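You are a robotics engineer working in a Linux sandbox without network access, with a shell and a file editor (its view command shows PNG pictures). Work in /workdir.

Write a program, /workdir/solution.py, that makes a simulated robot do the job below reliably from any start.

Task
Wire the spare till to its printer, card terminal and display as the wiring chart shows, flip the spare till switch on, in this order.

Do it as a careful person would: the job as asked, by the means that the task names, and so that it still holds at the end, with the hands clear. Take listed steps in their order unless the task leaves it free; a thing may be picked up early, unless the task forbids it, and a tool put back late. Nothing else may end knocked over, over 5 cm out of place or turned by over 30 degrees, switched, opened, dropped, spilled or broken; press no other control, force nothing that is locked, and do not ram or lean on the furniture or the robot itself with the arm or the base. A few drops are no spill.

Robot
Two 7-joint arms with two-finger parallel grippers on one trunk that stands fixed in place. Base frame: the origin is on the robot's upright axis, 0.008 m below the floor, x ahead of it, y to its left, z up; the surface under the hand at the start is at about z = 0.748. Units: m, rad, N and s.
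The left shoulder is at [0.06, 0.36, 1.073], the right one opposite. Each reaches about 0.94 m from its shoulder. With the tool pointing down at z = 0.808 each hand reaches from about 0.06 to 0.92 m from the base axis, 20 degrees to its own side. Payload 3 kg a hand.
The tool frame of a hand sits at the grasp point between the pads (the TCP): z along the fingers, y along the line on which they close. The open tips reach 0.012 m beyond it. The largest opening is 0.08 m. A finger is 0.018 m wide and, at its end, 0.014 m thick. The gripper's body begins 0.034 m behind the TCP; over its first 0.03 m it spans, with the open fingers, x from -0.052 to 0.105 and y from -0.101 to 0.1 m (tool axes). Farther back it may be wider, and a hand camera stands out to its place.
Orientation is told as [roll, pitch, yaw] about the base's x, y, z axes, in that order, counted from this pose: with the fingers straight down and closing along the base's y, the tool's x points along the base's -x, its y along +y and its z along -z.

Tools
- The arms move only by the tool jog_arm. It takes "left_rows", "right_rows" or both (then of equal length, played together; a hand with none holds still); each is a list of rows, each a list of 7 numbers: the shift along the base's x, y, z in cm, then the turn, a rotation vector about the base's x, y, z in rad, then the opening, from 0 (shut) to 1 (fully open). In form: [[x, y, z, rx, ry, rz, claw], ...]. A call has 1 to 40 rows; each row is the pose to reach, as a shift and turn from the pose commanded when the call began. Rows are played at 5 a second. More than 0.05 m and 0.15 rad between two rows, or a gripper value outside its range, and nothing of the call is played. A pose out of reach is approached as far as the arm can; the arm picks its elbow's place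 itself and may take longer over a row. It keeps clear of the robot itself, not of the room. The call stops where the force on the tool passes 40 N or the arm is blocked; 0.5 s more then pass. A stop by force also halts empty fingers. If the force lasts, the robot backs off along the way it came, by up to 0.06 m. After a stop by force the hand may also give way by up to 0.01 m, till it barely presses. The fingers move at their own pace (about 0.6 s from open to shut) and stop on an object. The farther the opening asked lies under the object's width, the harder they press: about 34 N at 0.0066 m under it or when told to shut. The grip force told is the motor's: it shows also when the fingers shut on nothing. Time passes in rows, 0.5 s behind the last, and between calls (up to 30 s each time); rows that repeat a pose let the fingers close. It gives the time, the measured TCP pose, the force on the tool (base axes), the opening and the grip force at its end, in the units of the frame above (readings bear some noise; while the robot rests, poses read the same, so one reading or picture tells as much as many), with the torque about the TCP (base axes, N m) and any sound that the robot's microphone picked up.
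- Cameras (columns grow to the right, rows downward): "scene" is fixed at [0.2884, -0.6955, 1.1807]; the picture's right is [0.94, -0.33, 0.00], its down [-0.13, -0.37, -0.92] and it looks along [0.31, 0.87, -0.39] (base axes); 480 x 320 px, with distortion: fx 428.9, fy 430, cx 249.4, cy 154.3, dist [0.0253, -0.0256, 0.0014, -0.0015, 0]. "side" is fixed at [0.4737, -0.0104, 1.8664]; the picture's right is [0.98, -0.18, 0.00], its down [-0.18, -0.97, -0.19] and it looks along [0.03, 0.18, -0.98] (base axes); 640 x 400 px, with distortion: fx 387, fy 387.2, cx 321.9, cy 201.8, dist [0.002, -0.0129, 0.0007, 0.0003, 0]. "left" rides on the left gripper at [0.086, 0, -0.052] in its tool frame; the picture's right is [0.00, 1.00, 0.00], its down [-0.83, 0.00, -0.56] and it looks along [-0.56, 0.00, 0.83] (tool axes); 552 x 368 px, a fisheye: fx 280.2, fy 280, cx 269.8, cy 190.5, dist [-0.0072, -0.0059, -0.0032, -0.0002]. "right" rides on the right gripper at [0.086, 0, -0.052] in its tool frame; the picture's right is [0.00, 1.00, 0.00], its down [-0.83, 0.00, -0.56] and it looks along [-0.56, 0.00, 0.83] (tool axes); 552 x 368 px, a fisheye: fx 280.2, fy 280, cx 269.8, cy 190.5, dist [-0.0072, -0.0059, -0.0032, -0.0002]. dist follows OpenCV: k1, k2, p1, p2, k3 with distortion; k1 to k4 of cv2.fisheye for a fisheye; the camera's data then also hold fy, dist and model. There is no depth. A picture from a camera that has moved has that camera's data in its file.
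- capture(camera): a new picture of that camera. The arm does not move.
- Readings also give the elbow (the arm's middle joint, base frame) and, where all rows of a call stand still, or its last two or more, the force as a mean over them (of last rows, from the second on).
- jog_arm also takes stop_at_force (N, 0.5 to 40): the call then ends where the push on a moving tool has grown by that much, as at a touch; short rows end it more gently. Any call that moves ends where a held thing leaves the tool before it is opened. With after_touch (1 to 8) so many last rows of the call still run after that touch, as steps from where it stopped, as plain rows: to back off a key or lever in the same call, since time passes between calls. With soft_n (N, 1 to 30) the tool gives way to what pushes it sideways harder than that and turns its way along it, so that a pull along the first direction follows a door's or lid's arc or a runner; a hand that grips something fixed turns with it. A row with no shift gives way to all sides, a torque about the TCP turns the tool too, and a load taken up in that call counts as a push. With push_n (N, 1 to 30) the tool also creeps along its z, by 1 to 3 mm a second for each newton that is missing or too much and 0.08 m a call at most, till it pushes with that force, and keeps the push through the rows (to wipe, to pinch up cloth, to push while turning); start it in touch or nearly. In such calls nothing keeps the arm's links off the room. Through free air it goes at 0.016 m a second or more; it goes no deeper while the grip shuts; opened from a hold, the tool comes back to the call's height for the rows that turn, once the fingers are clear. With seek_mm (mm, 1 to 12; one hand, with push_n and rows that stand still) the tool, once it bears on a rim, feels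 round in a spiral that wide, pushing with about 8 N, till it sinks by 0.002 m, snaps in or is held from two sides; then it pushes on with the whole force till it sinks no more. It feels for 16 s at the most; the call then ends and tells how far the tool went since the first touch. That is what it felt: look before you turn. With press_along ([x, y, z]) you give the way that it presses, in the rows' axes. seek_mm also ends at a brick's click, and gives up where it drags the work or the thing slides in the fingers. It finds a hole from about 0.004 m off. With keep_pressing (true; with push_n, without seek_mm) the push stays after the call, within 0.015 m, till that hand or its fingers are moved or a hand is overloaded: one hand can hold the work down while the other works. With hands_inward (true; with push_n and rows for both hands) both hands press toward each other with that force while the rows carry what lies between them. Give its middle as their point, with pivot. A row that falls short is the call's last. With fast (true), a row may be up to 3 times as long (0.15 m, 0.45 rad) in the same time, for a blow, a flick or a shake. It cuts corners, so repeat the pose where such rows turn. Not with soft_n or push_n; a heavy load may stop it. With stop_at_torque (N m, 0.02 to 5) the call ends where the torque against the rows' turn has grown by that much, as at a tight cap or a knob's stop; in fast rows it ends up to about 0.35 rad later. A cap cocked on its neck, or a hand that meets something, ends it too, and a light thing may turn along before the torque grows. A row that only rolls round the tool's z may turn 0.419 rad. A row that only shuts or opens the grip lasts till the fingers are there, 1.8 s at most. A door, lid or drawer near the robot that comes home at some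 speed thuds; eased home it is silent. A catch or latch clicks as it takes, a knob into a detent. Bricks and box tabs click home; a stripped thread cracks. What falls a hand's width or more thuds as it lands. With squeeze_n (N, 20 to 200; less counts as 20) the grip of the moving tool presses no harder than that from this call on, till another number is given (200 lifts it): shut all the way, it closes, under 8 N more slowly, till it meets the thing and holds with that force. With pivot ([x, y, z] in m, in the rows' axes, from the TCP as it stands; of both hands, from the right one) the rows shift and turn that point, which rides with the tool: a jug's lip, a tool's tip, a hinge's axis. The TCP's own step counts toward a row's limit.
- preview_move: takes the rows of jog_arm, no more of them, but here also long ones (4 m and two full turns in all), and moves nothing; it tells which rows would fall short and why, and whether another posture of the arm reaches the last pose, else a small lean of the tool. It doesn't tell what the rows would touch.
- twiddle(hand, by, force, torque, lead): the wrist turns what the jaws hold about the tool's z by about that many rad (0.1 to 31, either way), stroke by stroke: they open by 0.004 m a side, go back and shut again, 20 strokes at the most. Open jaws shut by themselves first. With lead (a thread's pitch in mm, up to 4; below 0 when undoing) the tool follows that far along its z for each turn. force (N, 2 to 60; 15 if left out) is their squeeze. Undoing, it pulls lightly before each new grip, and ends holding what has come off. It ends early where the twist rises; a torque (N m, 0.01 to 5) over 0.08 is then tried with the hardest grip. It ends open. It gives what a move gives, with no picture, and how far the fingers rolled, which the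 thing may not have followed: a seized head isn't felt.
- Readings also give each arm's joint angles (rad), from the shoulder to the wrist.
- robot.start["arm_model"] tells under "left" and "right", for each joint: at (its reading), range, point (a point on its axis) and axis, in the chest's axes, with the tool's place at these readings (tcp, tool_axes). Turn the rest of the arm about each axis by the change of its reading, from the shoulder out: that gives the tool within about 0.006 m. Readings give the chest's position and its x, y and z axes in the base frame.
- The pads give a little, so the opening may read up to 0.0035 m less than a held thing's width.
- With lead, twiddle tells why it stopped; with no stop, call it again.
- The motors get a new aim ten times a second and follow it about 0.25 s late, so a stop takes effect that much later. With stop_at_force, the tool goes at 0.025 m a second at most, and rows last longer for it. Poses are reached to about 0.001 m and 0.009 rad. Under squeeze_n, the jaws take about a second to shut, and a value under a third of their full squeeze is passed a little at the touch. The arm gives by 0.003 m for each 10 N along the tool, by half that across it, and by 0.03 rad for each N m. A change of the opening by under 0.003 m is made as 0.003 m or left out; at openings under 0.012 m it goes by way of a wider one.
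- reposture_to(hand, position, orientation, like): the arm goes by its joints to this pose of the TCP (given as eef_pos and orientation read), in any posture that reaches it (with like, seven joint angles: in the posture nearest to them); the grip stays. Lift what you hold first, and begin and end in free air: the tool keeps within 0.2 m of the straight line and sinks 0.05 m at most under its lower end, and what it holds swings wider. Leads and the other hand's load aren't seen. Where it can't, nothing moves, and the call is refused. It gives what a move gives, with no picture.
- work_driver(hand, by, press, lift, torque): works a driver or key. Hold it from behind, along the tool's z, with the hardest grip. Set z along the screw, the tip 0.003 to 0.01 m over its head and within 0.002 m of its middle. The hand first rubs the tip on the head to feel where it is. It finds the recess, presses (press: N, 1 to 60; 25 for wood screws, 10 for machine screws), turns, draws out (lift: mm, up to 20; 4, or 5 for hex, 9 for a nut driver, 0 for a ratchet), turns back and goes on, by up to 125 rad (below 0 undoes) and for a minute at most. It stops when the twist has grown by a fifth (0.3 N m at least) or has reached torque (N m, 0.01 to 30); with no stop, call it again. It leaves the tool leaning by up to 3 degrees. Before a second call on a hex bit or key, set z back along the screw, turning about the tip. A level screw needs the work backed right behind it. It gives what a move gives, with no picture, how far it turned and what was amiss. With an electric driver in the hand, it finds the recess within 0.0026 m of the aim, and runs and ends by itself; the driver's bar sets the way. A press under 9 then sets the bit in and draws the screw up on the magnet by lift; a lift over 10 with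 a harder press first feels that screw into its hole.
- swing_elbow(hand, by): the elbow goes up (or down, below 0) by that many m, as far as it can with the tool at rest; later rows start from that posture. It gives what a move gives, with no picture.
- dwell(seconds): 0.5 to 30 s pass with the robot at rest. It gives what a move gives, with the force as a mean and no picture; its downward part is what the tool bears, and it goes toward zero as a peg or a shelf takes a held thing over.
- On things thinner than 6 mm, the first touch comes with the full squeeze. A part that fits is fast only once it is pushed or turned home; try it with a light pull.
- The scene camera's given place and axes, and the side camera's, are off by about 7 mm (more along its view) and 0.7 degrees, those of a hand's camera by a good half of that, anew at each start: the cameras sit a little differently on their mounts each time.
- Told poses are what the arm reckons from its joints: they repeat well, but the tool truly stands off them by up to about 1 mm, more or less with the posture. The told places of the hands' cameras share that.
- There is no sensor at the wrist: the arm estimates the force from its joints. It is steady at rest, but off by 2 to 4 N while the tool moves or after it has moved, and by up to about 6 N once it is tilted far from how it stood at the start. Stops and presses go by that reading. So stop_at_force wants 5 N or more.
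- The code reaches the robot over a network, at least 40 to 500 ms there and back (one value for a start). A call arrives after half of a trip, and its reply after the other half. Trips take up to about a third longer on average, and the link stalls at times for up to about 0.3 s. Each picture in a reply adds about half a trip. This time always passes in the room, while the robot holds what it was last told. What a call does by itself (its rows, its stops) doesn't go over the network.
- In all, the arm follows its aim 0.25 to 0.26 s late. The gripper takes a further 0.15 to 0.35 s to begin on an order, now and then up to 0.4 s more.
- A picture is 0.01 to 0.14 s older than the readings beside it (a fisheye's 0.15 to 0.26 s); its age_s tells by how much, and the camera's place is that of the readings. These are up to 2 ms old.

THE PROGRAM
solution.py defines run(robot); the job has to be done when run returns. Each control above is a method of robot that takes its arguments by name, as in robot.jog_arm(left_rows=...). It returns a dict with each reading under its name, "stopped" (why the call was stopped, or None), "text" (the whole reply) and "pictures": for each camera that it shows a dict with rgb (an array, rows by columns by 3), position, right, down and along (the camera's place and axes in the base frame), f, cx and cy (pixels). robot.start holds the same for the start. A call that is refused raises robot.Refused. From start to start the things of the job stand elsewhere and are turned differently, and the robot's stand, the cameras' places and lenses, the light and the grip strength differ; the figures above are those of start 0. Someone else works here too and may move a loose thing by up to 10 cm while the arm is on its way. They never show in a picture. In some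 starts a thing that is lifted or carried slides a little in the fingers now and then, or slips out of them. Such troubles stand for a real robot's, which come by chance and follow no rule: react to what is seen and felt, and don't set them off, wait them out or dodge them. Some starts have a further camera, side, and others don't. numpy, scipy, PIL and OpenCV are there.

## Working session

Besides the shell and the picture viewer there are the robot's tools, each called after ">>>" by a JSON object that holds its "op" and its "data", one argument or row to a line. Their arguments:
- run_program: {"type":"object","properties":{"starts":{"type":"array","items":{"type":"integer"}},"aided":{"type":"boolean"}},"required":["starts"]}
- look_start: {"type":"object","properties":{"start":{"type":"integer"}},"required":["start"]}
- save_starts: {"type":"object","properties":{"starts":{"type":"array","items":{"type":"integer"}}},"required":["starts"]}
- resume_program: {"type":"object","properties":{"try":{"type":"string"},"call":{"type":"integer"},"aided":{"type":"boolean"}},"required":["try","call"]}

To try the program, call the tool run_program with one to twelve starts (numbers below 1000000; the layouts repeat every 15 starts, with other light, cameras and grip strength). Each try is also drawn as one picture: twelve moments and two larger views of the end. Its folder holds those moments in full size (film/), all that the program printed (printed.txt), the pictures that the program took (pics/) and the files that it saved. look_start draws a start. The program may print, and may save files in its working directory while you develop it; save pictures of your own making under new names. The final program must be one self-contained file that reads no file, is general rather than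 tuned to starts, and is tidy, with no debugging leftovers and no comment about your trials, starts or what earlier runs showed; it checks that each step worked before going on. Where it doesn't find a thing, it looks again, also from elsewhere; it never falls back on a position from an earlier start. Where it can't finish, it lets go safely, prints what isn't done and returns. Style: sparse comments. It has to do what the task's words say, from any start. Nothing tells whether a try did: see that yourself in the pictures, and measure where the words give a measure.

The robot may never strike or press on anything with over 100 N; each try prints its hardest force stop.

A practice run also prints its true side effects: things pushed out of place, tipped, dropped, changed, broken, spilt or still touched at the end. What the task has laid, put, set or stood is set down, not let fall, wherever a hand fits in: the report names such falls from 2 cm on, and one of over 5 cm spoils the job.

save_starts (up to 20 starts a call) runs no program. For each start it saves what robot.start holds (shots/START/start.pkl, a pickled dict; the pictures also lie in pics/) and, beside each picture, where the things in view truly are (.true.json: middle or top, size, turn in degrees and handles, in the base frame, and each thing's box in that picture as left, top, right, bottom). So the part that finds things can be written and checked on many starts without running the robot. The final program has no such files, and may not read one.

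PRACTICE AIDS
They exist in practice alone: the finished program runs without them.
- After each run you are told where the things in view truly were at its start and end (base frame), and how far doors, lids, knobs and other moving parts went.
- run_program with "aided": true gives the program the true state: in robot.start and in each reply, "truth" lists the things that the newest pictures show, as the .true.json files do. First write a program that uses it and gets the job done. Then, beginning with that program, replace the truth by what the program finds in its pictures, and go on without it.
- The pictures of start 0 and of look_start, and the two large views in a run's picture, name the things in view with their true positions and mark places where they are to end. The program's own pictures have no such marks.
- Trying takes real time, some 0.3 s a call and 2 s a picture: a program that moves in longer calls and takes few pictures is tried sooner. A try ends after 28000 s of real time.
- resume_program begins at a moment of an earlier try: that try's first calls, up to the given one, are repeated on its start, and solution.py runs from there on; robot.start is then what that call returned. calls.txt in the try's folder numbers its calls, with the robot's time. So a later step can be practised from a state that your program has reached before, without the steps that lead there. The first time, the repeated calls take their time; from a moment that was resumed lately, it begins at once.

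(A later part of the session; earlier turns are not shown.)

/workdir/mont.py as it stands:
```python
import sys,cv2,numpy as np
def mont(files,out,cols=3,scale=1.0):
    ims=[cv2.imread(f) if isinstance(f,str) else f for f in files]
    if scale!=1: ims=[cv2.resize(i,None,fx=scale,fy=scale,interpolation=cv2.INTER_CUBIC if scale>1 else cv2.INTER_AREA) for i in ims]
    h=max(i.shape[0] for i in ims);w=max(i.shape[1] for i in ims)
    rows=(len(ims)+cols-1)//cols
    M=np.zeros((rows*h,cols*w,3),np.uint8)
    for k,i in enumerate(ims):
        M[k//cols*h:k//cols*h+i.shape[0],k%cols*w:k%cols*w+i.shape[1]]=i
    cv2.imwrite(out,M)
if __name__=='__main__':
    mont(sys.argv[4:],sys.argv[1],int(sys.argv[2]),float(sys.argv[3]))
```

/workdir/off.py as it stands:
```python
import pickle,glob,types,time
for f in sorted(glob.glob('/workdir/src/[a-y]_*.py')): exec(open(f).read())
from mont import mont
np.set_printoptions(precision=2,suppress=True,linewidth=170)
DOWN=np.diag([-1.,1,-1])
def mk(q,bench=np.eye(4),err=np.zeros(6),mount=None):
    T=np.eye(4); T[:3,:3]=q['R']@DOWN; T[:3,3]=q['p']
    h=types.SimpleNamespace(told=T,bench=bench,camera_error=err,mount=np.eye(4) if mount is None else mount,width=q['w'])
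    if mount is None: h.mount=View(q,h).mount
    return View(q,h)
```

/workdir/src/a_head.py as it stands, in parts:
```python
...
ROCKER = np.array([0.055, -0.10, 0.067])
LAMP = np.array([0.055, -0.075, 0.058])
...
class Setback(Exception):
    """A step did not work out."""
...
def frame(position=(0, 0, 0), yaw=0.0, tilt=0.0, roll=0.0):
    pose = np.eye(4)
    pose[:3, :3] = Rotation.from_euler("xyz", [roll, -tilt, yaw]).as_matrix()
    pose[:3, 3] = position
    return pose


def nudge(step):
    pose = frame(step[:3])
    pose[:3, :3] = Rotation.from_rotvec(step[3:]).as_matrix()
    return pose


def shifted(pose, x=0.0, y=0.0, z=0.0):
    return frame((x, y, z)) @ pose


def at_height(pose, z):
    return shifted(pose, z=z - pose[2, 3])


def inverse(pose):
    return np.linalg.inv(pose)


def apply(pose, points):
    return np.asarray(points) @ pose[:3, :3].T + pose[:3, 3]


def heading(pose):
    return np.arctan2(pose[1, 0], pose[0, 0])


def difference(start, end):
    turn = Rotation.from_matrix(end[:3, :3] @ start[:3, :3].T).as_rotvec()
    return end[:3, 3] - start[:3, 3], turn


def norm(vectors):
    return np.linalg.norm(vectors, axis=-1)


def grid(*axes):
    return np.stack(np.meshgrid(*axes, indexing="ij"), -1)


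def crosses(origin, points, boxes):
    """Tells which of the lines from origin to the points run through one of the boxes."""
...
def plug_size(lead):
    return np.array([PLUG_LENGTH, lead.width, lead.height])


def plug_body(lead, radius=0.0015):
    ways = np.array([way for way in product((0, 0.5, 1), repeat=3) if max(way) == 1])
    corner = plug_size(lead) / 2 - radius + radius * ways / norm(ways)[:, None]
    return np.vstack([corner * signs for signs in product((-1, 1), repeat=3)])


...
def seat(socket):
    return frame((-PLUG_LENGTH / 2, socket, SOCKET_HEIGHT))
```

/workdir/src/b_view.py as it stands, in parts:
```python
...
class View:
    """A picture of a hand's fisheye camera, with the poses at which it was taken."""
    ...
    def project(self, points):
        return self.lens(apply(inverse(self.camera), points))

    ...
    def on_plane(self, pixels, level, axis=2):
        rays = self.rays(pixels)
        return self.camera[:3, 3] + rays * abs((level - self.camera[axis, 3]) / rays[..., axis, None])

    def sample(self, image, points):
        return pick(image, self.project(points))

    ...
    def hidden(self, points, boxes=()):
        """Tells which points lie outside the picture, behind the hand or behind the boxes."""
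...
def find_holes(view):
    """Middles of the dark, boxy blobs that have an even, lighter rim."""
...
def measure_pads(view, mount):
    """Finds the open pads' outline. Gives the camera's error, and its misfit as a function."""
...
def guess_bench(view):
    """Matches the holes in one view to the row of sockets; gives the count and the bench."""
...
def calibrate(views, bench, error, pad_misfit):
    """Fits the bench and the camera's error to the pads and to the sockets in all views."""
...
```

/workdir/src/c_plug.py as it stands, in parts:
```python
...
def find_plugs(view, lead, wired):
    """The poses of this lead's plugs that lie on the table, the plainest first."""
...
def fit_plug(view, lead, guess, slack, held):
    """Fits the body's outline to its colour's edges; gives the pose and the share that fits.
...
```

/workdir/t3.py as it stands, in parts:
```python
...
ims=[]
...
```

View /workdir/v/a.png

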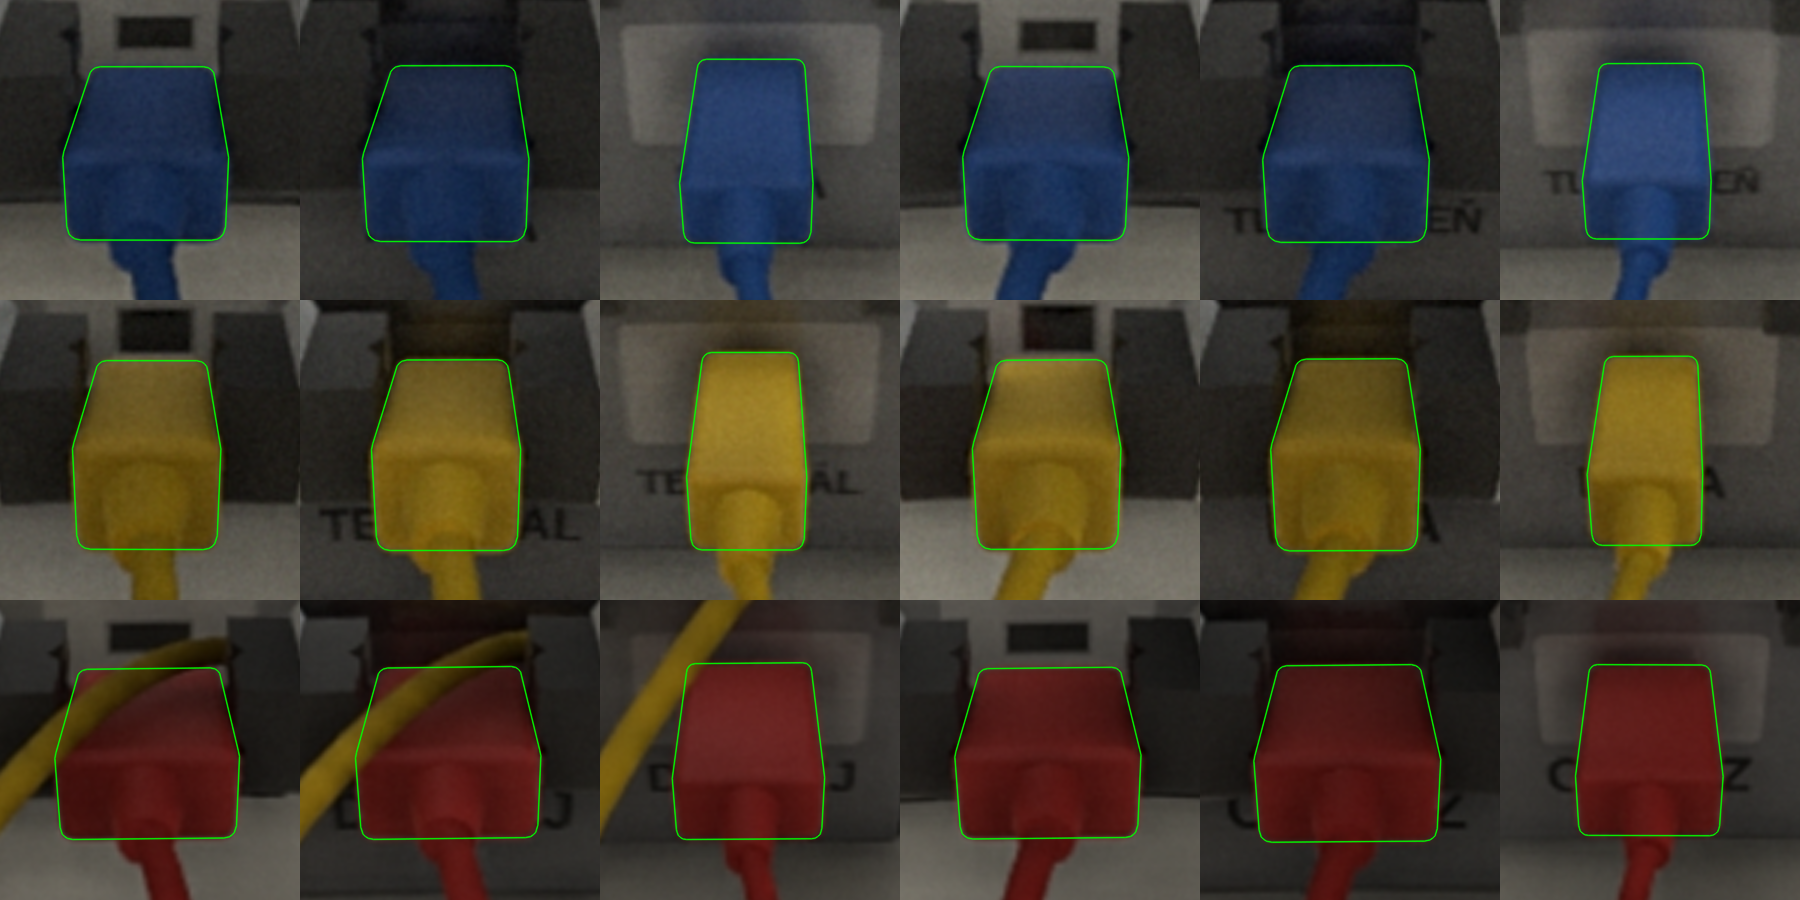

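```bash
cd /workdir && sed -i 's/radius=0.0015/radius=0.002/' src/a_head.py && python3 t3.py | awk '$2==3||$2==5||$2==7||$2==8' | cut -c1-110 && cat > t4.py <<'E'
from off import *
B=pickle.load(open('v/ba2.pkl','rb'))
L=pickle.load(open('runs/007_start0/log.pkl','rb'));ims=[]
for q in L[:4]:
    x=B[0,q['side']]; b=frame(x[6:9]-[0,0,.036],x[9]); v=mk(q,b,x[:6])
    im=cv2.resize(q['rgb'][:,:,::-1],None,fx=3,fy=3,interpolation=cv2.INTER_CUBIC)
    for P in(LAMP,ROCKER): c=(v.project(P)*3+1).round().astype(int); cv2.circle(im,tuple(c),25,(255,255,0),1)
    print(v.hand[:3,3],[np.sort(v.sample(v.rgb[...,k],LAMP+grid(np.arange(-4,5),np.arange(-4,5),[0])/1e3).ravel())[[10,40,70]] for k in range(3)])
    ims.append(im[c[1]-200:c[1]+150,c[0]-150:c[0]+300][::-1,::-1])
mont(ims,'v/a.png',4)
E
python3 t4.py; python3 - <<'E'
import pickle
s=pickle.load(open('/workdir/shots/3/start.pkl','rb'))
m=s['arm_model']['right'];print(m['range'],m['axis'],m['at'])
E
```

```text
0 3 1.0 [-0.3  -0.08  0.03] [ 0.36  1.77 -0.24] abs 0.34027075593023604 [  0.54   1.58 -17.57]
0 5 1.0 [-0.07 -0.07 -0.06] [ 0.24  1.23 -0.12] abs [-38.9    0.02  -0.2 ] [-0.03  1.33  0.06]
0 7 1.0 [-0.38 -0.09  0.05] [-0.02  0.35 -0.2 ] abs [-0.07  0.63  0.28] [-0.37  0.88 -0.12]
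0 8 1.0 [ 0.34  0.67 -0.1 ] [0.   0.13 0.04] abs [ 0.34  0.67 -0.1 ] [0.   0.13 0.04]
1 3 1.0 [-0.07 -0.06  0.2 ] [0.16 1.08 0.03] abs 0.46271478371987307 [  0.4    1.15 -13.67]
1 5 1.0 [ 0.03 -0.07  0.16] [ 0.45  0.88 -0.07] abs [-38.87   0.38   0.46] [ 0.47  1.04 -0.04]
1 7 1.0 [-0.34 -0.08  0.27] [-0.02 -0.15  0.13] abs [-0.33  0.59  0.5 ] [0.2  2.09 0.1 ]
1 8 1.0 [ 0.86  0.63 -0.03] [-0.    0.33  0.03] abs [ 0.86  0.63 -0.03] [-0.    0.33  0.03]
2 3 1.0 [-0.26 -0.    0.57] [ 0.21 -0.05  0.55] abs -0.062129443053337674 [ 0.04  0.14 17.9 ]
2 5 1.0 [ 0.1  -0.    0.42] [ 0.66 -0.09  0.45] abs [-42.69   0.04  -0.17] [ 0.5  -0.13  0.29]
2 7 1.0 [-0.4  -0.02  0.59] [ 0.09 -0.6   0.13] abs [ 0.56 -0.05  0.04] [ 0.13 -0.18 -0.06]
2 8 1.0 [ 0.72  0.21 -0.09] [-0.02  0.09 -0.01] abs [ 0.72  0.21 -0.09] [-0.02  0.09 -0.01]
3 3 1.0 [-0.48 -0.02  0.17] [-0.07  0.23  0.5 ] abs 0.13138103772399035 [-0.05  0.13 21.79]
3 5 1.0 [-0.28  0.    0.1 ] [-0.1   0.28  0.68] abs [-42.9    0.16  -0.39] [-0.41  0.13  0.7 ]
3 7 1.0 [-0.79  0.05  0.29] [-0.07 -0.49  0.29] abs [0.17 0.33 0.46] [0.75 2.34 0.83]
3 8 1.0 [ 0.9   0.44 -0.07] [-0.03  0.39 -0.31] abs [ 0.9   0.44 -0.07] [-0.03  0.39 -0.31]
4 3 0.69 [ 0.3   0.21 -0.11] [-0.03  1.02  0.09] abs 0.18166027367421655 [  0.01   0.82 -10.3 ]
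4 5 0.59 [ 0.62  0.18 -0.22] [-0.08  0.12 -0.11] abs [-38.89  -0.57  -0.3 ] [-0.24 -0.41 -0.14]
4 7 0.6 [ 0.25  0.18 -0.11] [-0.04 -0.05  0.  ] abs [ 0.05  0.31 -0.07] [-0.46  0.01  0.01]
4 8 0.84 [ 0.32  0.46 -0.02] [0.   0.06 0.1 ] abs [ 0.32  0.46 -0.02] [0.   0.06 0.1 ]
5 3 1.0 [-0.22  0.27  0.25] [-0.01  1.32  0.42] abs 0.06281299526085338 [  0.2    1.01 -67.78]
5 5 1.0 [-0.13  0.19  0.18] [-0.09  0.73 -0.17] abs [-38.8   -0.27   0.4 ] [ 0.14  0.7  -0.74]
5 7 1.0 [-0.49  0.17  0.57] [ 0.2  -2.4  -0.09] abs [-0.    0.64  0.41] [-1.95  0.69 -2.17]
5 8 1.0 [ 0.25  0.77 -0.23] [-0.08  0.32 -1.41] abs [ 0.25  0.77 -0.23] [-0.08  0.32 -1.41]
[ 0.05 -0.1   0.13] [array([15.61, 34.67, 42.88], dtype=float32), array([16.65, 35.81, 44.11], dtype=float32), array([14.34, 34.83, 42.65], dtype=float32)]
[ 0.07 -0.1   0.1 ] [array([12.8 , 31.72, 40.89], dtype=float32), array([12.39, 31.71, 41.36], dtype=float32), array([11.36, 30.1 , 39.56], dtype=float32)]
[ 0.05 -0.1   0.13] [array([111.34, 214.52, 216.74], dtype=float32), array([149.7 , 248.57, 250.32], dtype=float32), array([132.66, 255.26, 257.72], dtype=float32)]
[ 0.07 -0.1   0.15] [array([106.24, 206.44, 210.2 ], dtype=float32), array([158.35, 239.8 , 242.63], dtype=float32), array([132.21, 245.99, 250.14], dtype=float32)]
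[[-2.86234, 2.86234], [-1.72788, 1.72788], [-2.86234, 2.86234], [0.10472, 3.03687], [-2.86234, 2.86234], [-0.57596, 3.12414], [-3.64774, 2.07694]] [[0.0, 0.0, 1.0], [0.0048, 1.0, 0.0], [-0.0658, 0.0003, 0.9978], [0.0054, 1.0, 0.0], [0.9247, -0.005, -0.3806], [0.0052, 1.0, -0.0004], [0.0007, -0.0004, -1.0]] [-0.00471, -0.0658, -0.0007, 2.02703, -0.00052, 1.17967, -0.00663]
```

View /workdir/v/a.png

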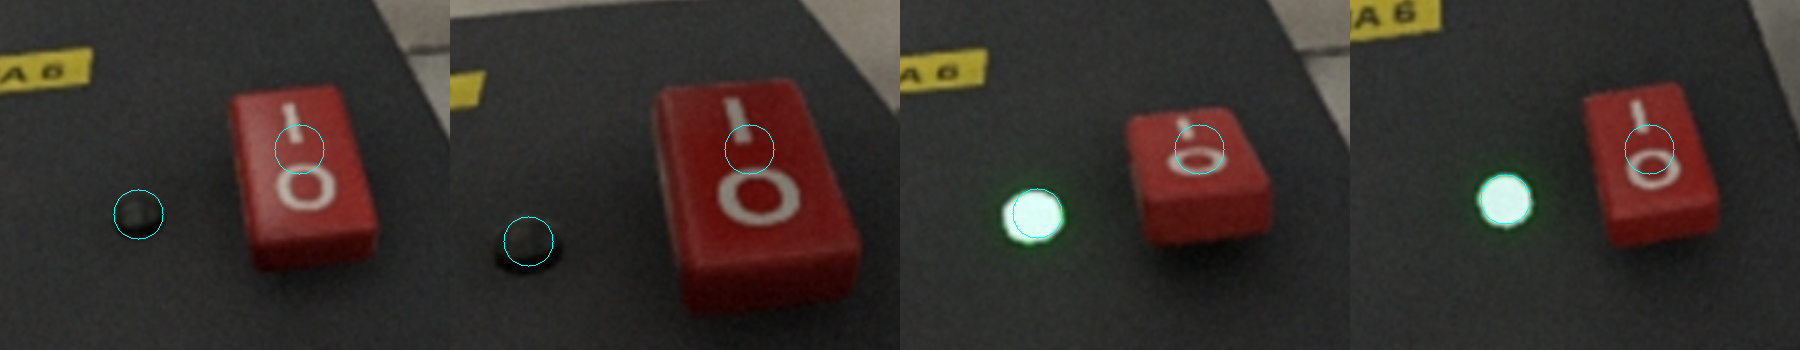

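```bash
cd /workdir && ls src && cat > src/d_hand.py <<'E'
# Hands

def hand_clears(pose, opening, margin=0.003):
    """Tells whether a hand at this pose keeps off the devices."""
    half = opening / 2
    sections = [(-0.012, -0.009, 0.009, half + 0.012), (0.01, -0.009, 0.009, half + 0.02),
                (0.025, -0.012, 0.012, half + 0.035), (0.034, -0.105, 0.019, 0.1),
                (0.064, -0.105, 0.04, 0.1), (0.1, -0.105, 0.05, 0.1),
                (0.15, -0.06, 0.06, 0.06), (0.2, -0.06, 0.06, 0.06), (0.25, -0.06, 0.06, 0.06)]
    points = apply(pose, [grid(np.linspace(back, front, 6), np.linspace(-side, side, 9), [z])
                          for z, back, front, side in sections]).reshape(-1, 1, 3)
    return not ((points > DEVICES[:, 0] - margin) & (points < DEVICES[:, 1] + margin)).all(2).any()


def way_clears(start, end):
    shift, turn = difference(start, end)
    for share in np.linspace(0, 1, 3 + int(norm(shift) / 0.02))[1:-1]:
        pose = nudge(np.r_[start[:3, 3] + share * shift, share * turn]) @ shifted(start, *-start[:3, 3])
        if not hand_clears(pose, FULL_OPENING, margin=0.008):
            return False
    return True


class Hand:
    def __init__(self, robot, side, sounds):
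        self.robot, self.side, self.sounds = robot, side, sounds
        self.outward = 1 if side == "left" else -1
        self.bench, self.mount, self.camera_error = np.eye(4), np.eye(4), np.zeros(6)
        self.opening = FULL_OPENING
        self.read(robot.start)

    def read(self, reply):
        roll, pitch, yaw = reply[f"{self.side}_orientation"]
        self.told = frame(reply[f"{self.side}_eef_pos"], yaw, -pitch, roll)
        self.width = reply[f"{self.side}_gripper_width"]
        self.listen(reply)

    def listen(self, reply):
        for line in reply["text"].splitlines():
            if line.startswith("heard"):
                self.sounds.update(word for word in ("snap", "pop", "click") if word in line)

    @property
    def pose(self):
        return inverse(self.bench) @ self.told

    def stretch(self, pose):
        """How much of the arm's reach a pose takes."""
        told = self.bench @ pose
        x, y, _ = apply(told, (0, 0, 0.2)) - (0.06, 0.36 * self.outward, 0)
        twist = self.outward * (heading(told) - np.arctan2(y, x))
        return np.hypot(x, y) / 0.79 + (twist > 1.85) + (abs(heading(pose)) > 2.6)

    def move(self, target=None, opening=None, pace=0.04, rest=0, **options):
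        """Goes straight to the target, by pace per row; tells whether nothing stopped it."""
        if opening is not None:
            self.opening = min(opening, FULL_OPENING)
        shift, turn = difference(self.told, self.told if target is None else self.bench @ target)
        count = int(np.clip(np.ceil(max(norm(shift) / pace, norm(turn) / 0.12)), 1, 40 - rest))
        rows = [np.r_[100 * shift * share, turn * share, self.opening / FULL_OPENING].tolist()
                for share in np.minimum(np.arange(1, count + rest + 1) / count, 1)]
        reply = self.robot.jog_arm(**{f"{self.side}_rows": rows}, **options)
        self.read(reply)
        return not reply["stopped"]

    def feel(self, target, force=8):
        return self.move(target, pace=0.005, stop_at_force=force)

    def settle(self, target):
        for _ in range(3):
            shift, turn = difference(self.pose, target)
            if norm(shift) < 0.0005 and norm(turn) < 0.008:
                return
            self.move(target, pace=0.005, rest=1, stop_at_force=10)

    def travel(self, target, opening=FULL_OPENING):
        """Takes the empty hand to the target through the air, round the devices."""
        stops = [target]
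        if not way_clears(self.pose, target):
            stops[:0] = [shifted(pose, x=min(0, -0.13 - pose[0, 3])) for pose in (self.pose, target)]
        for stop in stops:
            if not self.move(stop, opening, rest=2):
                raise Setback(f"the {self.side} hand was stopped on its way")

    def park(self):
        self.travel(inverse(self.bench) @ frame((0.42, 0.5 * self.outward, 1.05)))

    def capture(self):
        reply = self.robot.capture(camera=self.side)
        self.listen(reply)
        return View(reply["pictures"][self.side], self)

    def look(self, pose):
        self.travel(pose)
        return self.capture()

    def survey(self, aside):
        """Finds the bench, and how the camera truly sits on the hand."""
        self.bench = np.eye(4)
        view = self.look(frame((0.54, (0.3 + aside) * self.outward, 0.91), tilt=-0.4))
        self.mount = view.mount
        self.camera_error, pad_misfit = measure_pads(view, self.mount)
        for x, y in ((0.6, 0.12), (0.6, 0), (0.6, 0.28), (0.54, -0.12), (0.64, 0.05)):
            count, bench = guess_bench(self.look(frame((x, (y + aside) * self.outward, 0.9), tilt=0.4)))
            if count > 5.2:
                break
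        else:
            raise Setback("the row of sockets was not found")
        self.bench = bench
        middle = 0.04 * self.outward + aside / 4
        outer = [y for y in (0.29, -0.23, -0.35) if y * self.outward > 0]
        poses = [frame((-0.095, middle + 0.03, 0.085), -0.5, 0.3), frame((-0.095, middle - 0.05, 0.085), 0.5, 0.3),
                 frame((-0.055, middle, 0.085)), *(frame((-0.055, y, 0.08), tilt=0.45) for y in [middle, *outer])]
        self.bench, self.camera_error = calibrate([self.look(pose) for pose in poses], bench, self.camera_error, pad_misfit)


E
cat > src/e_grip.py <<'E'
# Grips

def grip_on(plug, behind=GRIP_BEHIND, askew=0.0):
    x, y, _ = apply(plug, (-behind, 0, 0))
    return frame((x, y, GRIP_HEIGHT), heading(plug) + askew, TILT)


def usual_hold(lead):
    """The pose of a well gripped plug in the hand."""
    plug = frame((0, 0, lead.height / 2))
    return inverse(grip_on(plug)) @ plug


def hover_over(hand, plug, aside=0.0):
    """A pose from which the hand's camera has the plug close before it."""
    x, y, _ = apply(plug, (-0.01, aside, 0))
    for rise, share, back in product((0, 0.04, 0.09), (1, 0.5, 0), (0, 0.03, 0.07)):
        pose = frame((x - back, y, HOVER_HEIGHT + rise), share * heading(plug), TILT)
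        if hand.stretch(pose) < 1 and hand_clears(pose, FULL_OPENING, margin=0.012):
            return pose
    raise Setback("there is no room over the plug")


def cables_near(plug, lead, views):
    """The points round the plug that have another lead's colour in all views that show them."""
    local = grid(np.arange(-76, 30, 2), np.arange(-44, 45, 2), np.arange(-4, 40, 2)).reshape(-1, 3) / 1000
    points = apply(plug, local)
    box = [(-plug_size(lead) / 2, plug_size(lead) / 2)]
    votes, vetoes = np.zeros((2, len(points)), int)
    for view in views:
        shown = ~view.hidden(points) & ~crosses(apply(inverse(plug), view.camera[:3, 3]), local, box)
        coloured = view.sample(view.foreign(lead), points) > 0.5
        votes += shown & coloured
        vetoes += shown & ~coloured
    return points[(votes >= min(2, len(views))) & (vetoes == 0)]


def plan_grip(hand, lead, plug, cables, caution):
    """Picks the grip that best avoids devices and other leads; gives its pose and opening.

    Grips far behind the plug's middle only serve to draw it out into the open.
    """
    places = {GRIP_BEHIND: 0, 0.008: 0.06, 0: 0.06, 0.011: 0.2, 0.018: 0.7, 0.027: 0.75, 0.04: 0.8, 0.055: 0.9}
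    choices = []
    for (behind, cost), askew, play in product(places.items(), (0, 0.25, -0.25, 0.5, -0.5), (0.007, 0.0035)):
        pose = grip_on(plug, behind, askew)
        half = (lead.width if behind < 0.03 else 0.01) / 2 / np.cos(askew) + 0.01 * abs(np.tan(askew)) + play
        if hand.stretch(pose) > 1 or not all(hand_clears(shifted(pose, z=z), 2 * half) for z in (0, 0.03, 0.06)):
            continue
        x, y, z = abs(apply(inverse(frame(at_height(pose, 0)[:3, 3], heading(pose))), cables)).T
        overlap = np.clip(np.minimum(0.013 - x, half + 0.014 - y) / 0.005, 0, 1.6) * np.where(z < 0.018, 1, 0.6)
        choices.append((cost + abs(askew) ** 2 + 25 * (0.007 - play) + caution * overlap.max(initial=0), pose, 2 * half))
    if not choices:
        raise Setback("the plug lies where the hand can't grip it")
    return min(choices, key=lambda choice: choice[0])[1:]


def free_spot(hand, lead, socket, plug, view):
    """A place on the way to the socket where the plug can lie clear of the other leads."""
    room = grid(np.arange(-30, 31, 3), np.arange(-42, 43, 3), (3, 15, 30)) / 1000
    foreign = view.foreign(lead).astype(np.float32)

    def cost(spot):
        way = norm(spot - plug[:3, 3]) + 2 * norm(spot - (-0.09, socket, 0))
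        return way + 8 * view.sample(foreign, spot + room).mean() + 9 * (hand.stretch(grip_on(frame(spot))) > 0.98)

    spots = grid(np.arange(-0.21, -0.06, 0.02), socket + np.arange(-0.36, 0.37, 0.015), [0]).reshape(-1, 3)
    return frame(min(spots, key=cost))


E
cat > src/f_job.py <<'E'
# The job

class Job:
    def __init__(self, robot):
        self.robot = robot
        self.sounds = set()
        self.hands = [Hand(robot, side, self.sounds) for side in ("right", "left")]
        self.hand = self.hands[1]
        self.wired = []
        self.switched_on = False

    def do(self):
        for hand in self.hands:
            self.use(hand)
            self.persist(3, lambda attempt: hand.survey((0, 0.06, -0.06)[attempt]))
        for _ in range(4):
            for lead in LEADS:
                while self.open_sockets(lead):
                    self.persist(10, lambda attempt: self.connect(lead, attempt))
            if self.wiring_holds():
                self.persist(4, self.switch_on)
                return

    def persist(self, times, step):
        for attempt in range(times):
            try:
                return step(attempt)
            except (Setback, self.robot.Refused) as trouble:
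                print(f"Attempt {attempt + 1}: {trouble}")
                self.let_go()
        raise Setback("a step failed again and again")

    def open_sockets(self, lead):
        return [socket for socket in lead.sockets if socket not in self.wired]

    def heard(self, sound):
        was_heard = sound in self.sounds
        self.sounds.discard(sound)
        return was_heard

    def use(self, hand):
        if hand is not self.hand:
            self.hand.park()
            self.hand = hand
        return hand

    def hand_for(self, *poses):
        """The hand that best reaches these poses, above all the first."""
        def effort(hand):
            stretches = [hand.stretch(pose) for pose in poses]
            return max(*stretches, 0.9) + 3 * (stretches[0] > 0.99) + 0.01 * (hand is not self.hand)

        return self.use(min(self.hands, key=effort))

    def connect(self, lead, attempt):
        """Puts one loose plug of the lead into its socket."""
        socket, plug, overview = self.search(lead, attempt)
        seated = seat(socket) @ inverse(usual_hold(lead))
        hand = self.hand_for(grip_on(plug), seated)
        plug, cables = self.inspect(lead, plug)
        spot = free_spot(hand, lead, socket, plug, overview)
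        lying = self.grip(lead, plug, *plan_grip(hand, lead, plug, cables, (1, 1, 0.3)[attempt % 3]))
        try:
            hand.feel(shifted(hand.pose, z=0.012))
            hold, _ = self.check_hold(lead, lying)
            if hand.stretch(seated) > 1:
                raise Setback("the plug has to change hands")
            self.carry(shifted(seat(socket), x=-lead.tip - 0.03) @ inverse(hold))
            self.insert(lead, socket, hold)
        except Setback:
            if hand.width > 0.002:
                self.back_out()
                self.carry(at_height(frame(grip_on(spot, lying[0, 3])[:3, 3], tilt=TILT), 0.03))
            raise
        self.wired.append(socket)
        self.release(lead)

    def search(self, lead, attempt):
        """Looks for the lead's loose plugs; gives the next socket, its plug and the view."""
        sockets = self.open_sockets(lead)
        middle = np.mean(sockets) + (0, 0.05, -0.05)[attempt % 3]
        plugs, views = [], []
        for x, y, z in ((-0.22, 0, 0.25), (-0.22, 0.2, 0.22), (-0.22, -0.2, 0.22), (-0.34, 0, 0.25),
                        (-0.13, 0.1, 0.2), (-0.13, -0.1, 0.2), (-0.26, 0.35, 0.25), (-0.26, -0.3, 0.25)):
            pose = frame((x, middle + y, z), tilt=-0.1)
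            views.append(self.hand_for(pose).look(pose))
            found = find_plugs(views[-1], lead, self.wired)
            plugs = found + [old for old in plugs if all(norm(difference(old, new)[0]) > 0.03 for new in found)]
            if len(plugs) >= len(sockets):
                break
        if not plugs:
            raise Setback(f"no loose {lead.colour} plug is in sight")
        plugs = sorted(plugs[:len(sockets)], key=lambda plug: -plug[1, 3])
        if len(plugs) == 1:
            return min(sockets, key=lambda socket: abs(socket - plugs[0][1, 3])), plugs[0], views[0]

        # That end goes first which least stretches or folds the lead.
        def strain(end):
            span = (np.array([-0.02, sockets[end]]) - plugs[1 - end][:2, 3]) * (1 - 2 * end)
            return norm(span - (0, 0.26))

        end = min((0, 1), key=strain)
        return sockets[end], plugs[end], views[0]

    def sight(self, view, lead, plug):
        found = find_plugs(view, lead, self.wired)
        near = [pose for pose in found if norm(difference(plug, pose)[0]) < 0.04]
        if not near:
            raise Setback(f"the {lead.colour} plug is not where it was seen")
        return near[0]

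    def inspect(self, lead, plug):
        """Looks at the plug from close by; gives its pose and the other leads round it."""
        views = [self.hand.look(hover_over(self.hand, plug))]
        plug = self.sight(views[0], lead, plug)
        if len(cables_near(plug, lead, views)):
            views += [self.hand.look(hover_over(self.hand, plug, aside) @ frame((0.02 * np.sign(aside), 0, 0.008)))
                      for aside in (-0.05, 0.05)]
        return plug, cables_near(plug, lead, views)

    def grip(self, lead, plug, pose, opening):
        """Closes the fingers on the plug; gives its likely pose in the hand."""
        hand = self.hand
        hand.travel(at_height(pose, HOVER_HEIGHT), opening)
        hand.move(at_height(pose, 0.055), rest=1, stop_at_force=8)
        shift, turn = difference(plug, self.sight(hand.capture(), lead, plug))
        if abs(shift @ plug[:3, 1]) > 0.003 or norm(shift) > 0.008 or norm(turn) > 0.2:
            raise Setback(f"the {lead.colour} plug has moved")
        if not hand.feel(pose):
            hand.feel(pose, force=10)
        if hand.pose[2, 3] > GRIP_HEIGHT + 0.007:
            raise Setback("something is under the fingers")
        hand.move(opening=0, rest=2)
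        behind = -apply(inverse(plug), pose[:3, 3])[0]
        return usual_hold(lead) @ frame((behind - GRIP_BEHIND, 0, GRIP_HEIGHT - hand.pose[2, 3]))

    def check_hold(self, lead, hold):
        """Measures how the plug sits in the fingers; gives that pose and the view."""
        hand = self.hand
        if not -0.0019 < hand.width - lead.width < 0.0008:
            raise Setback(f"the fingers don't hold the {lead.colour} plug by its sides")
        view = hand.capture()
        slack = np.array([0.004, 0.001, 0.003, 0.02, 0.1, 0.02])
        plug, share = fit_plug(view, lead, view.hand @ hold, slack, held=True)
        hold = inverse(view.hand) @ plug
        shift, turn = difference(np.eye(4), inverse(usual_hold(lead)) @ hold)
        if share < 0.4 or not -0.007 < shift[0] < 0.01 or shift[2] < -0.004 or norm(turn) > 0.15:
            raise Setback(f"the {lead.colour} plug sits badly in the fingers")
        return hold, view

    def carry(self, target):
        """Takes the held plug to the target, low and well before the plugs that are in."""
        hand = self.hand
        start = hand.pose
        stops = [start, target]
        if abs(start[1, 3] - target[1, 3]) > 0.015 or abs(heading(start)) > 0.2:
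            limit = -0.105 - 0.02 * abs(np.sin(heading(start)))
            stops[1:1] = [shifted(pose, x=min(0, limit - pose[0, 3])) for pose in stops]
        for stop in [*(at_height(stop, CARRY_HEIGHT + 0.008) for stop in stops[:-1]), target]:
            if not hand.move(stop, pace=0.02, stop_at_force=10) and not hand.move(stop, pace=0.02, stop_at_force=10):
                raise Setback("the lead is caught")

    def insert(self, lead, socket, hold):
        hand = self.hand
        hand.move(rest=1)
        hold, view = self.check_hold(lead, hold)
        home = seat(socket)
        for hole in view.on_plane(find_holes(view), 0, axis=0):
            if norm(hole - (0, socket, SOCKET_HEIGHT)) < 0.002:
                home[1:3, 3] = hole[1:]
        before = shifted(home, x=-lead.tip - 0.004)
        hand.settle(before @ inverse(hold))
        hold, _ = self.check_hold(lead, hold)
        hand.settle(before @ inverse(hold))

        self.heard("snap")
        target = shifted(home, x=0.016) @ inverse(hold)
        hand.move(target, pace=0.002, stop_at_force=22)
        if self.heard("snap"):
            return
        gap = (home - hand.pose @ hold)[0, 3]
        if gap > lead.tip - 0.003:
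            hand.settle(before @ inverse(hold))
            hand.move(rest=4, push_n=28, seek_mm=3, press_along=hand.bench[:3, 0].tolist())
        if "snap" not in self.sounds:
            hand.move(shifted(hand.pose, x=0.022), pace=0.002, stop_at_force=34)
        if not self.heard("snap"):
            raise Setback(f"the {lead.colour} plug did not snap home")

    def back_out(self):
        """Draws a held plug clear of the sockets."""
        hand = self.hand
        if hand.pose[0, 3] > -0.045 and hand.pose[2, 3] > 0.035:
            hand.feel(shifted(hand.pose, x=-0.03), force=32)

    def release(self, lead):
        hand = self.hand
        hand.move(opening=lead.width + 0.012, rest=2)
        hand.feel(shifted(hand.pose, x=-0.01, z=0.016))
        hand.feel(at_height(shifted(hand.pose, x=-0.04), HOVER_HEIGHT))

    def let_go(self):
        """Sets down what the hand holds, and lifts the hand clear."""
        hand = self.hand
        if hand.opening == 0 and hand.pose[2, 3] < 0.065:
            if hand.width > 0.002:
                self.back_out()
                hand.feel(at_height(hand.pose, GRIP_HEIGHT), force=7)
            hand.move(opening=hand.width + 0.014, rest=2)
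        if hand.pose[2, 3] < HOVER_HEIGHT + 0.01:
            hand.move(at_height(hand.pose, HOVER_HEIGHT + 0.02), pace=0.01)

    def wiring_holds(self):
        """Looks at every plug, and presses it home again if one may have come loose."""
        popped = self.heard("pop")
        slack = np.array([0.005, 0.0005, 0.0003, 0.01, 0.01, 0.01])
        for lead in LEADS:
            for socket in lead.sockets:
                pose = frame((-0.025, socket, HOVER_HEIGHT), tilt=TILT)
                view = self.hand_for(pose).look(pose)
                plug, share = fit_plug(view, lead, seat(socket), slack, held=False)
                gap = (seat(socket) - plug)[0, 3]
                if share < 0.35 or gap > lead.tip:
                    self.wired.remove(socket)
                elif popped or gap > 0.0015:
                    self.press_home(lead, socket, max(gap, 0))
        return not any(map(self.open_sockets, LEADS)) and "pop" not in self.sounds

    def press_home(self, lead, socket, gap):
        hand = self.hand
        pose = shifted(seat(socket), x=-gap) @ inverse(usual_hold(lead))
        hand.travel(at_height(pose, HOVER_HEIGHT), lead.width + 0.012)
        hand.feel(pose)
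        hand.settle(pose)
        hand.move(opening=0, rest=2)
        hand.move(shifted(hand.pose, x=gap + 0.014), pace=0.002, stop_at_force=32)
        self.release(lead)

    def switch_on(self, attempt):
        """Presses the rocker's far half with the heel of the shut fingertips."""
        heel = frame((0.009, 0, 0.012))
        touch = frame(ROCKER + (0.011, 0, 0), -0.2, 0.45) @ heel
        over = shifted(touch, x=-0.02, z=0.05)
        hand = self.hand_for(touch)

        def lamp():
            view = hand.look(over)
            return view.sample(view.rgb[..., 1], LAMP + grid(*[(-0.002, 0, 0.002)] * 2, [0])).mean()

        unlit = min(lamp(), 90)
        hand.move(shifted(touch, z=0.025), opening=0, rest=2)
        hand.settle(shifted(touch, z=0.01))
        hand.move(shifted(touch, z=-0.03), pace=0.002, stop_at_force=min(12 + 9 * attempt, 34))
        hand.move(shifted(touch, z=0.025), pace=0.01)
        if lamp() < 1.5 * unlit + 20:
            raise Setback("the till's lamp has not come on")
        self.switched_on = True

    def undone(self):
        steps = [f"the {lead.device} is not wired" for lead in LEADS if self.open_sockets(lead)]
        return steps + ([] if self.switched_on else ["the till is not switched on"])


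def run(robot):
    job = Job(robot)
    for step in (job.do, job.let_go, lambda: job.hand.park()):
        try:
            step()
        except (Setback, robot.Refused) as trouble:
            print(f"Stopped: {trouble}")
    print("Not done: " + "; ".join(job.undone()) if job.undone() else "The till is wired and switched on.")
E
cat > src/z_debug.py <<'E'


# ---- development only ----
import pickle, sys, time, traceback
np.set_printoptions(precision=1, suppress=True, linewidth=170)
_LOG = []; _T = []; _real_print = print; _CUR = {}
def note(*a): _T.append(' '.join(str(x) for x in a))
def print(*a):
    _real_print(*a, f'[call {_CUR.get("n")} pic {len(_LOG)}]'); note('!!!', *a)
def ps(p): return f'{p[:3,3]*1e3} {np.degrees(Rotation.from_matrix(p[:3,:3]).as_euler("xyz"))}'
class _Proxy:
    def __init__(s, r): s.r = r; s.start = r.start; s.Refused = r.Refused; _CUR['n'] = 0
    def __getattr__(s, name):
        def call(**kw):
            r = getattr(s.r, name)(**kw); _CUR['r'] = r; _CUR['n'] += 1
            return r
        return call
def _who():
    f = sys._getframe(2); names = []
    while f and len(names) < 3: names.append(f.f_code.co_name); f = f.f_back
    return '<'.join(names)
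_move = Hand.move
def _m(s, target=None, opening=None, pace=0.04, rest=0, **o):
    ok = _move(s, target, opening, pace, rest, **o); r = _CUR['r']
    ex = [l[:110] for l in r['text'].split('\n') if not l.startswith(('left', 'right', 'chest', 'time'))]
    note(f' {_CUR["n"]} t{r["time"]:.0f}', s.side[0], _who(), ps(s.pose), 'e', '-' if target is None else round(norm(difference(s.pose, target)[0])*1e3, 1), 'w', round(s.width*1e3, 1), 'f', np.array(r[s.side+'_wrist_force']), ex or '')
    return ok
Hand.move = _m
_cap = Hand.capture
def _c(s):
    v = _cap(s); r = _CUR['r']
    _LOG.append(dict(pic=dict(r['pictures'][s.side]), told=s.told, bench=s.bench, camera_error=s.camera_error, mount=s.mount, width=s.width, side=s.side, truth=r.get('truth'), who=_who(), call=_CUR['n']))
    _CUR['truth'] = [(t['name'], inverse(s.bench) @ frame(t['centre'], np.radians(t['yaw']+90)) @ frame((-.0015 if 'yel' in t['name'] else .0005, 0, 0)), t['tilt']) for t in r.get('truth') or [] if 'plug' in t['name']]
    note(f' {_CUR["n"]} PIC', len(_LOG)-1, _who())
    return v
Hand.capture = _c
def _true(lead, p):
    c = [t for t in _CUR['truth'] if t[0].startswith(lead.colour)]
    if not c: return ''
    t = min(c, key=lambda t: norm(difference(t[1], p)[0])); d = inverse(t[1]) @ p
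    return f'ERR {d[:3,3]*1e3} {np.degrees(heading(d)):.0f} tilt {t[2]}'
def _wrap(name, show):
    f = globals()[name]
    def g(*a, **k):
        r = f(*a, **k); note('   ', name, show(r, *a, **k)); return r
    globals()[name] = g
_wrap('match_plug', lambda r, v, lead, *a: f'{lead.colour} {r[0]:.2f} {ps(r[1])} {_true(lead, r[1])}')
_wrap('fit_plug', lambda r, v, lead, g, slack, held: f'{lead.colour} {r[1]:.2f} {ps(inverse(v.hand @ usual_hold(lead) if held else g) @ r[0])} {_true(lead, r[0])}')
_wrap('guess_bench', lambda r, *a: round(r[0], 1))
_wrap('calibrate', lambda r, *a: f'{ps(r[0])} {r[1]*1e3}')
_wrap('plan_grip', lambda r, h, lead, plug, cables, *a: f'{ps(inverse(plug) @ r[0])} open {r[1]*1e3:.1f} cables {len(cables)}')
_wrap('free_spot', lambda r, *a: ps(r))
_run = run
def run(robot):
    t = time.time()
    try: _run(_Proxy(robot))
    except Exception: print(traceback.format_exc())
    _real_print('calls', _CUR['n'], 'pics', len(_LOG), 'real', round(time.time()-t))
    open('trace.txt', 'w').write('\n'.join(_T)+'\n'); pickle.dump(_LOG, open('log.pkl', 'wb'))
E
cat > mk.sh <<'E'
#!/bin/bash
cd /workdir
if [ "$1" = final ]; then cat src/[a-y]_*.py > solution.py; else cat src/*_*.py > solution.py; fi
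python3 -c "import solution" && wc -l solution.py
E
chmod +x mk.sh; ./mk.sh; df -h /workdir | tail -1
```

```text
a_head.py
b_view.py
c_plug.py
937 solution.py
/dev/vda        252G  1.9G   80G   3% /
```

>>> {"op": "run_program", "data": {
  "starts": [0],
  "aided": true
}}

```text
start 0: the program ran to its end; ended at 631 s after 350 calls; force stops 0; side effects: none; picture: runs/008_start0/film.png
truly, at the start (base frame, m): blue lead middle [0.406, 0.452, 0.749]; blue plug middle [0.533, 0.559, 0.753], turned -94.0 degrees; blue plug middle [0.518, 0.33, 0.753], turned -94.0 degrees; yellow lead middle [0.51, 0.141, 0.75]; yellow plug middle [0.595, 0.286, 0.754], turned -74.0 degrees; yellow plug middle [0.66, 0.065, 0.754], turned -74.0 degrees; red lead middle [0.542, -0.153, 0.75]; red plug middle [0.663, -0.039, 0.754], turned -90.0 degrees; red plug middle [0.661, -0.269, 0.754], turned -90.0 degrees; spare till switch middle [0.806, 0.093, 0.81], turned to -12.0 degrees (shut -12.0, open 12.0)
truly, at the end (base frame, m): blue lead middle [0.608, 0.29, 0.763]; blue plug middle [0.695, 0.453, 0.784], turned -84.0 degrees; blue plug middle [0.718, 0.234, 0.783], turned -84.0 degrees; yellow lead middle [0.616, 0.035, 0.762]; yellow plug middle [0.731, 0.135, 0.784], turned -84.0 degrees; yellow plug middle [0.75, -0.044, 0.784], turned -84.0 degrees; red lead middle [0.636, -0.063, 0.762]; red plug middle [0.734, 0.085, 0.784], turned -84.0 degrees; red plug middle [0.763, -0.183, 0.783], turned -84.0 degrees; spare till switch middle [0.807, 0.093, 0.81], turned to 12.0 degrees (shut -12.0, open 12.0)
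truly, parts that move: spare till switch turns from -12 (shut) to 12 (open) degrees: -12 at the start, -12 to 12 on the way, 12 at the end
Attempt 1: the lead is caught [call 144 pic 41]
The till is wired and switched on. [call 350 pic 81]
calls 350 pics 81 real 812
```

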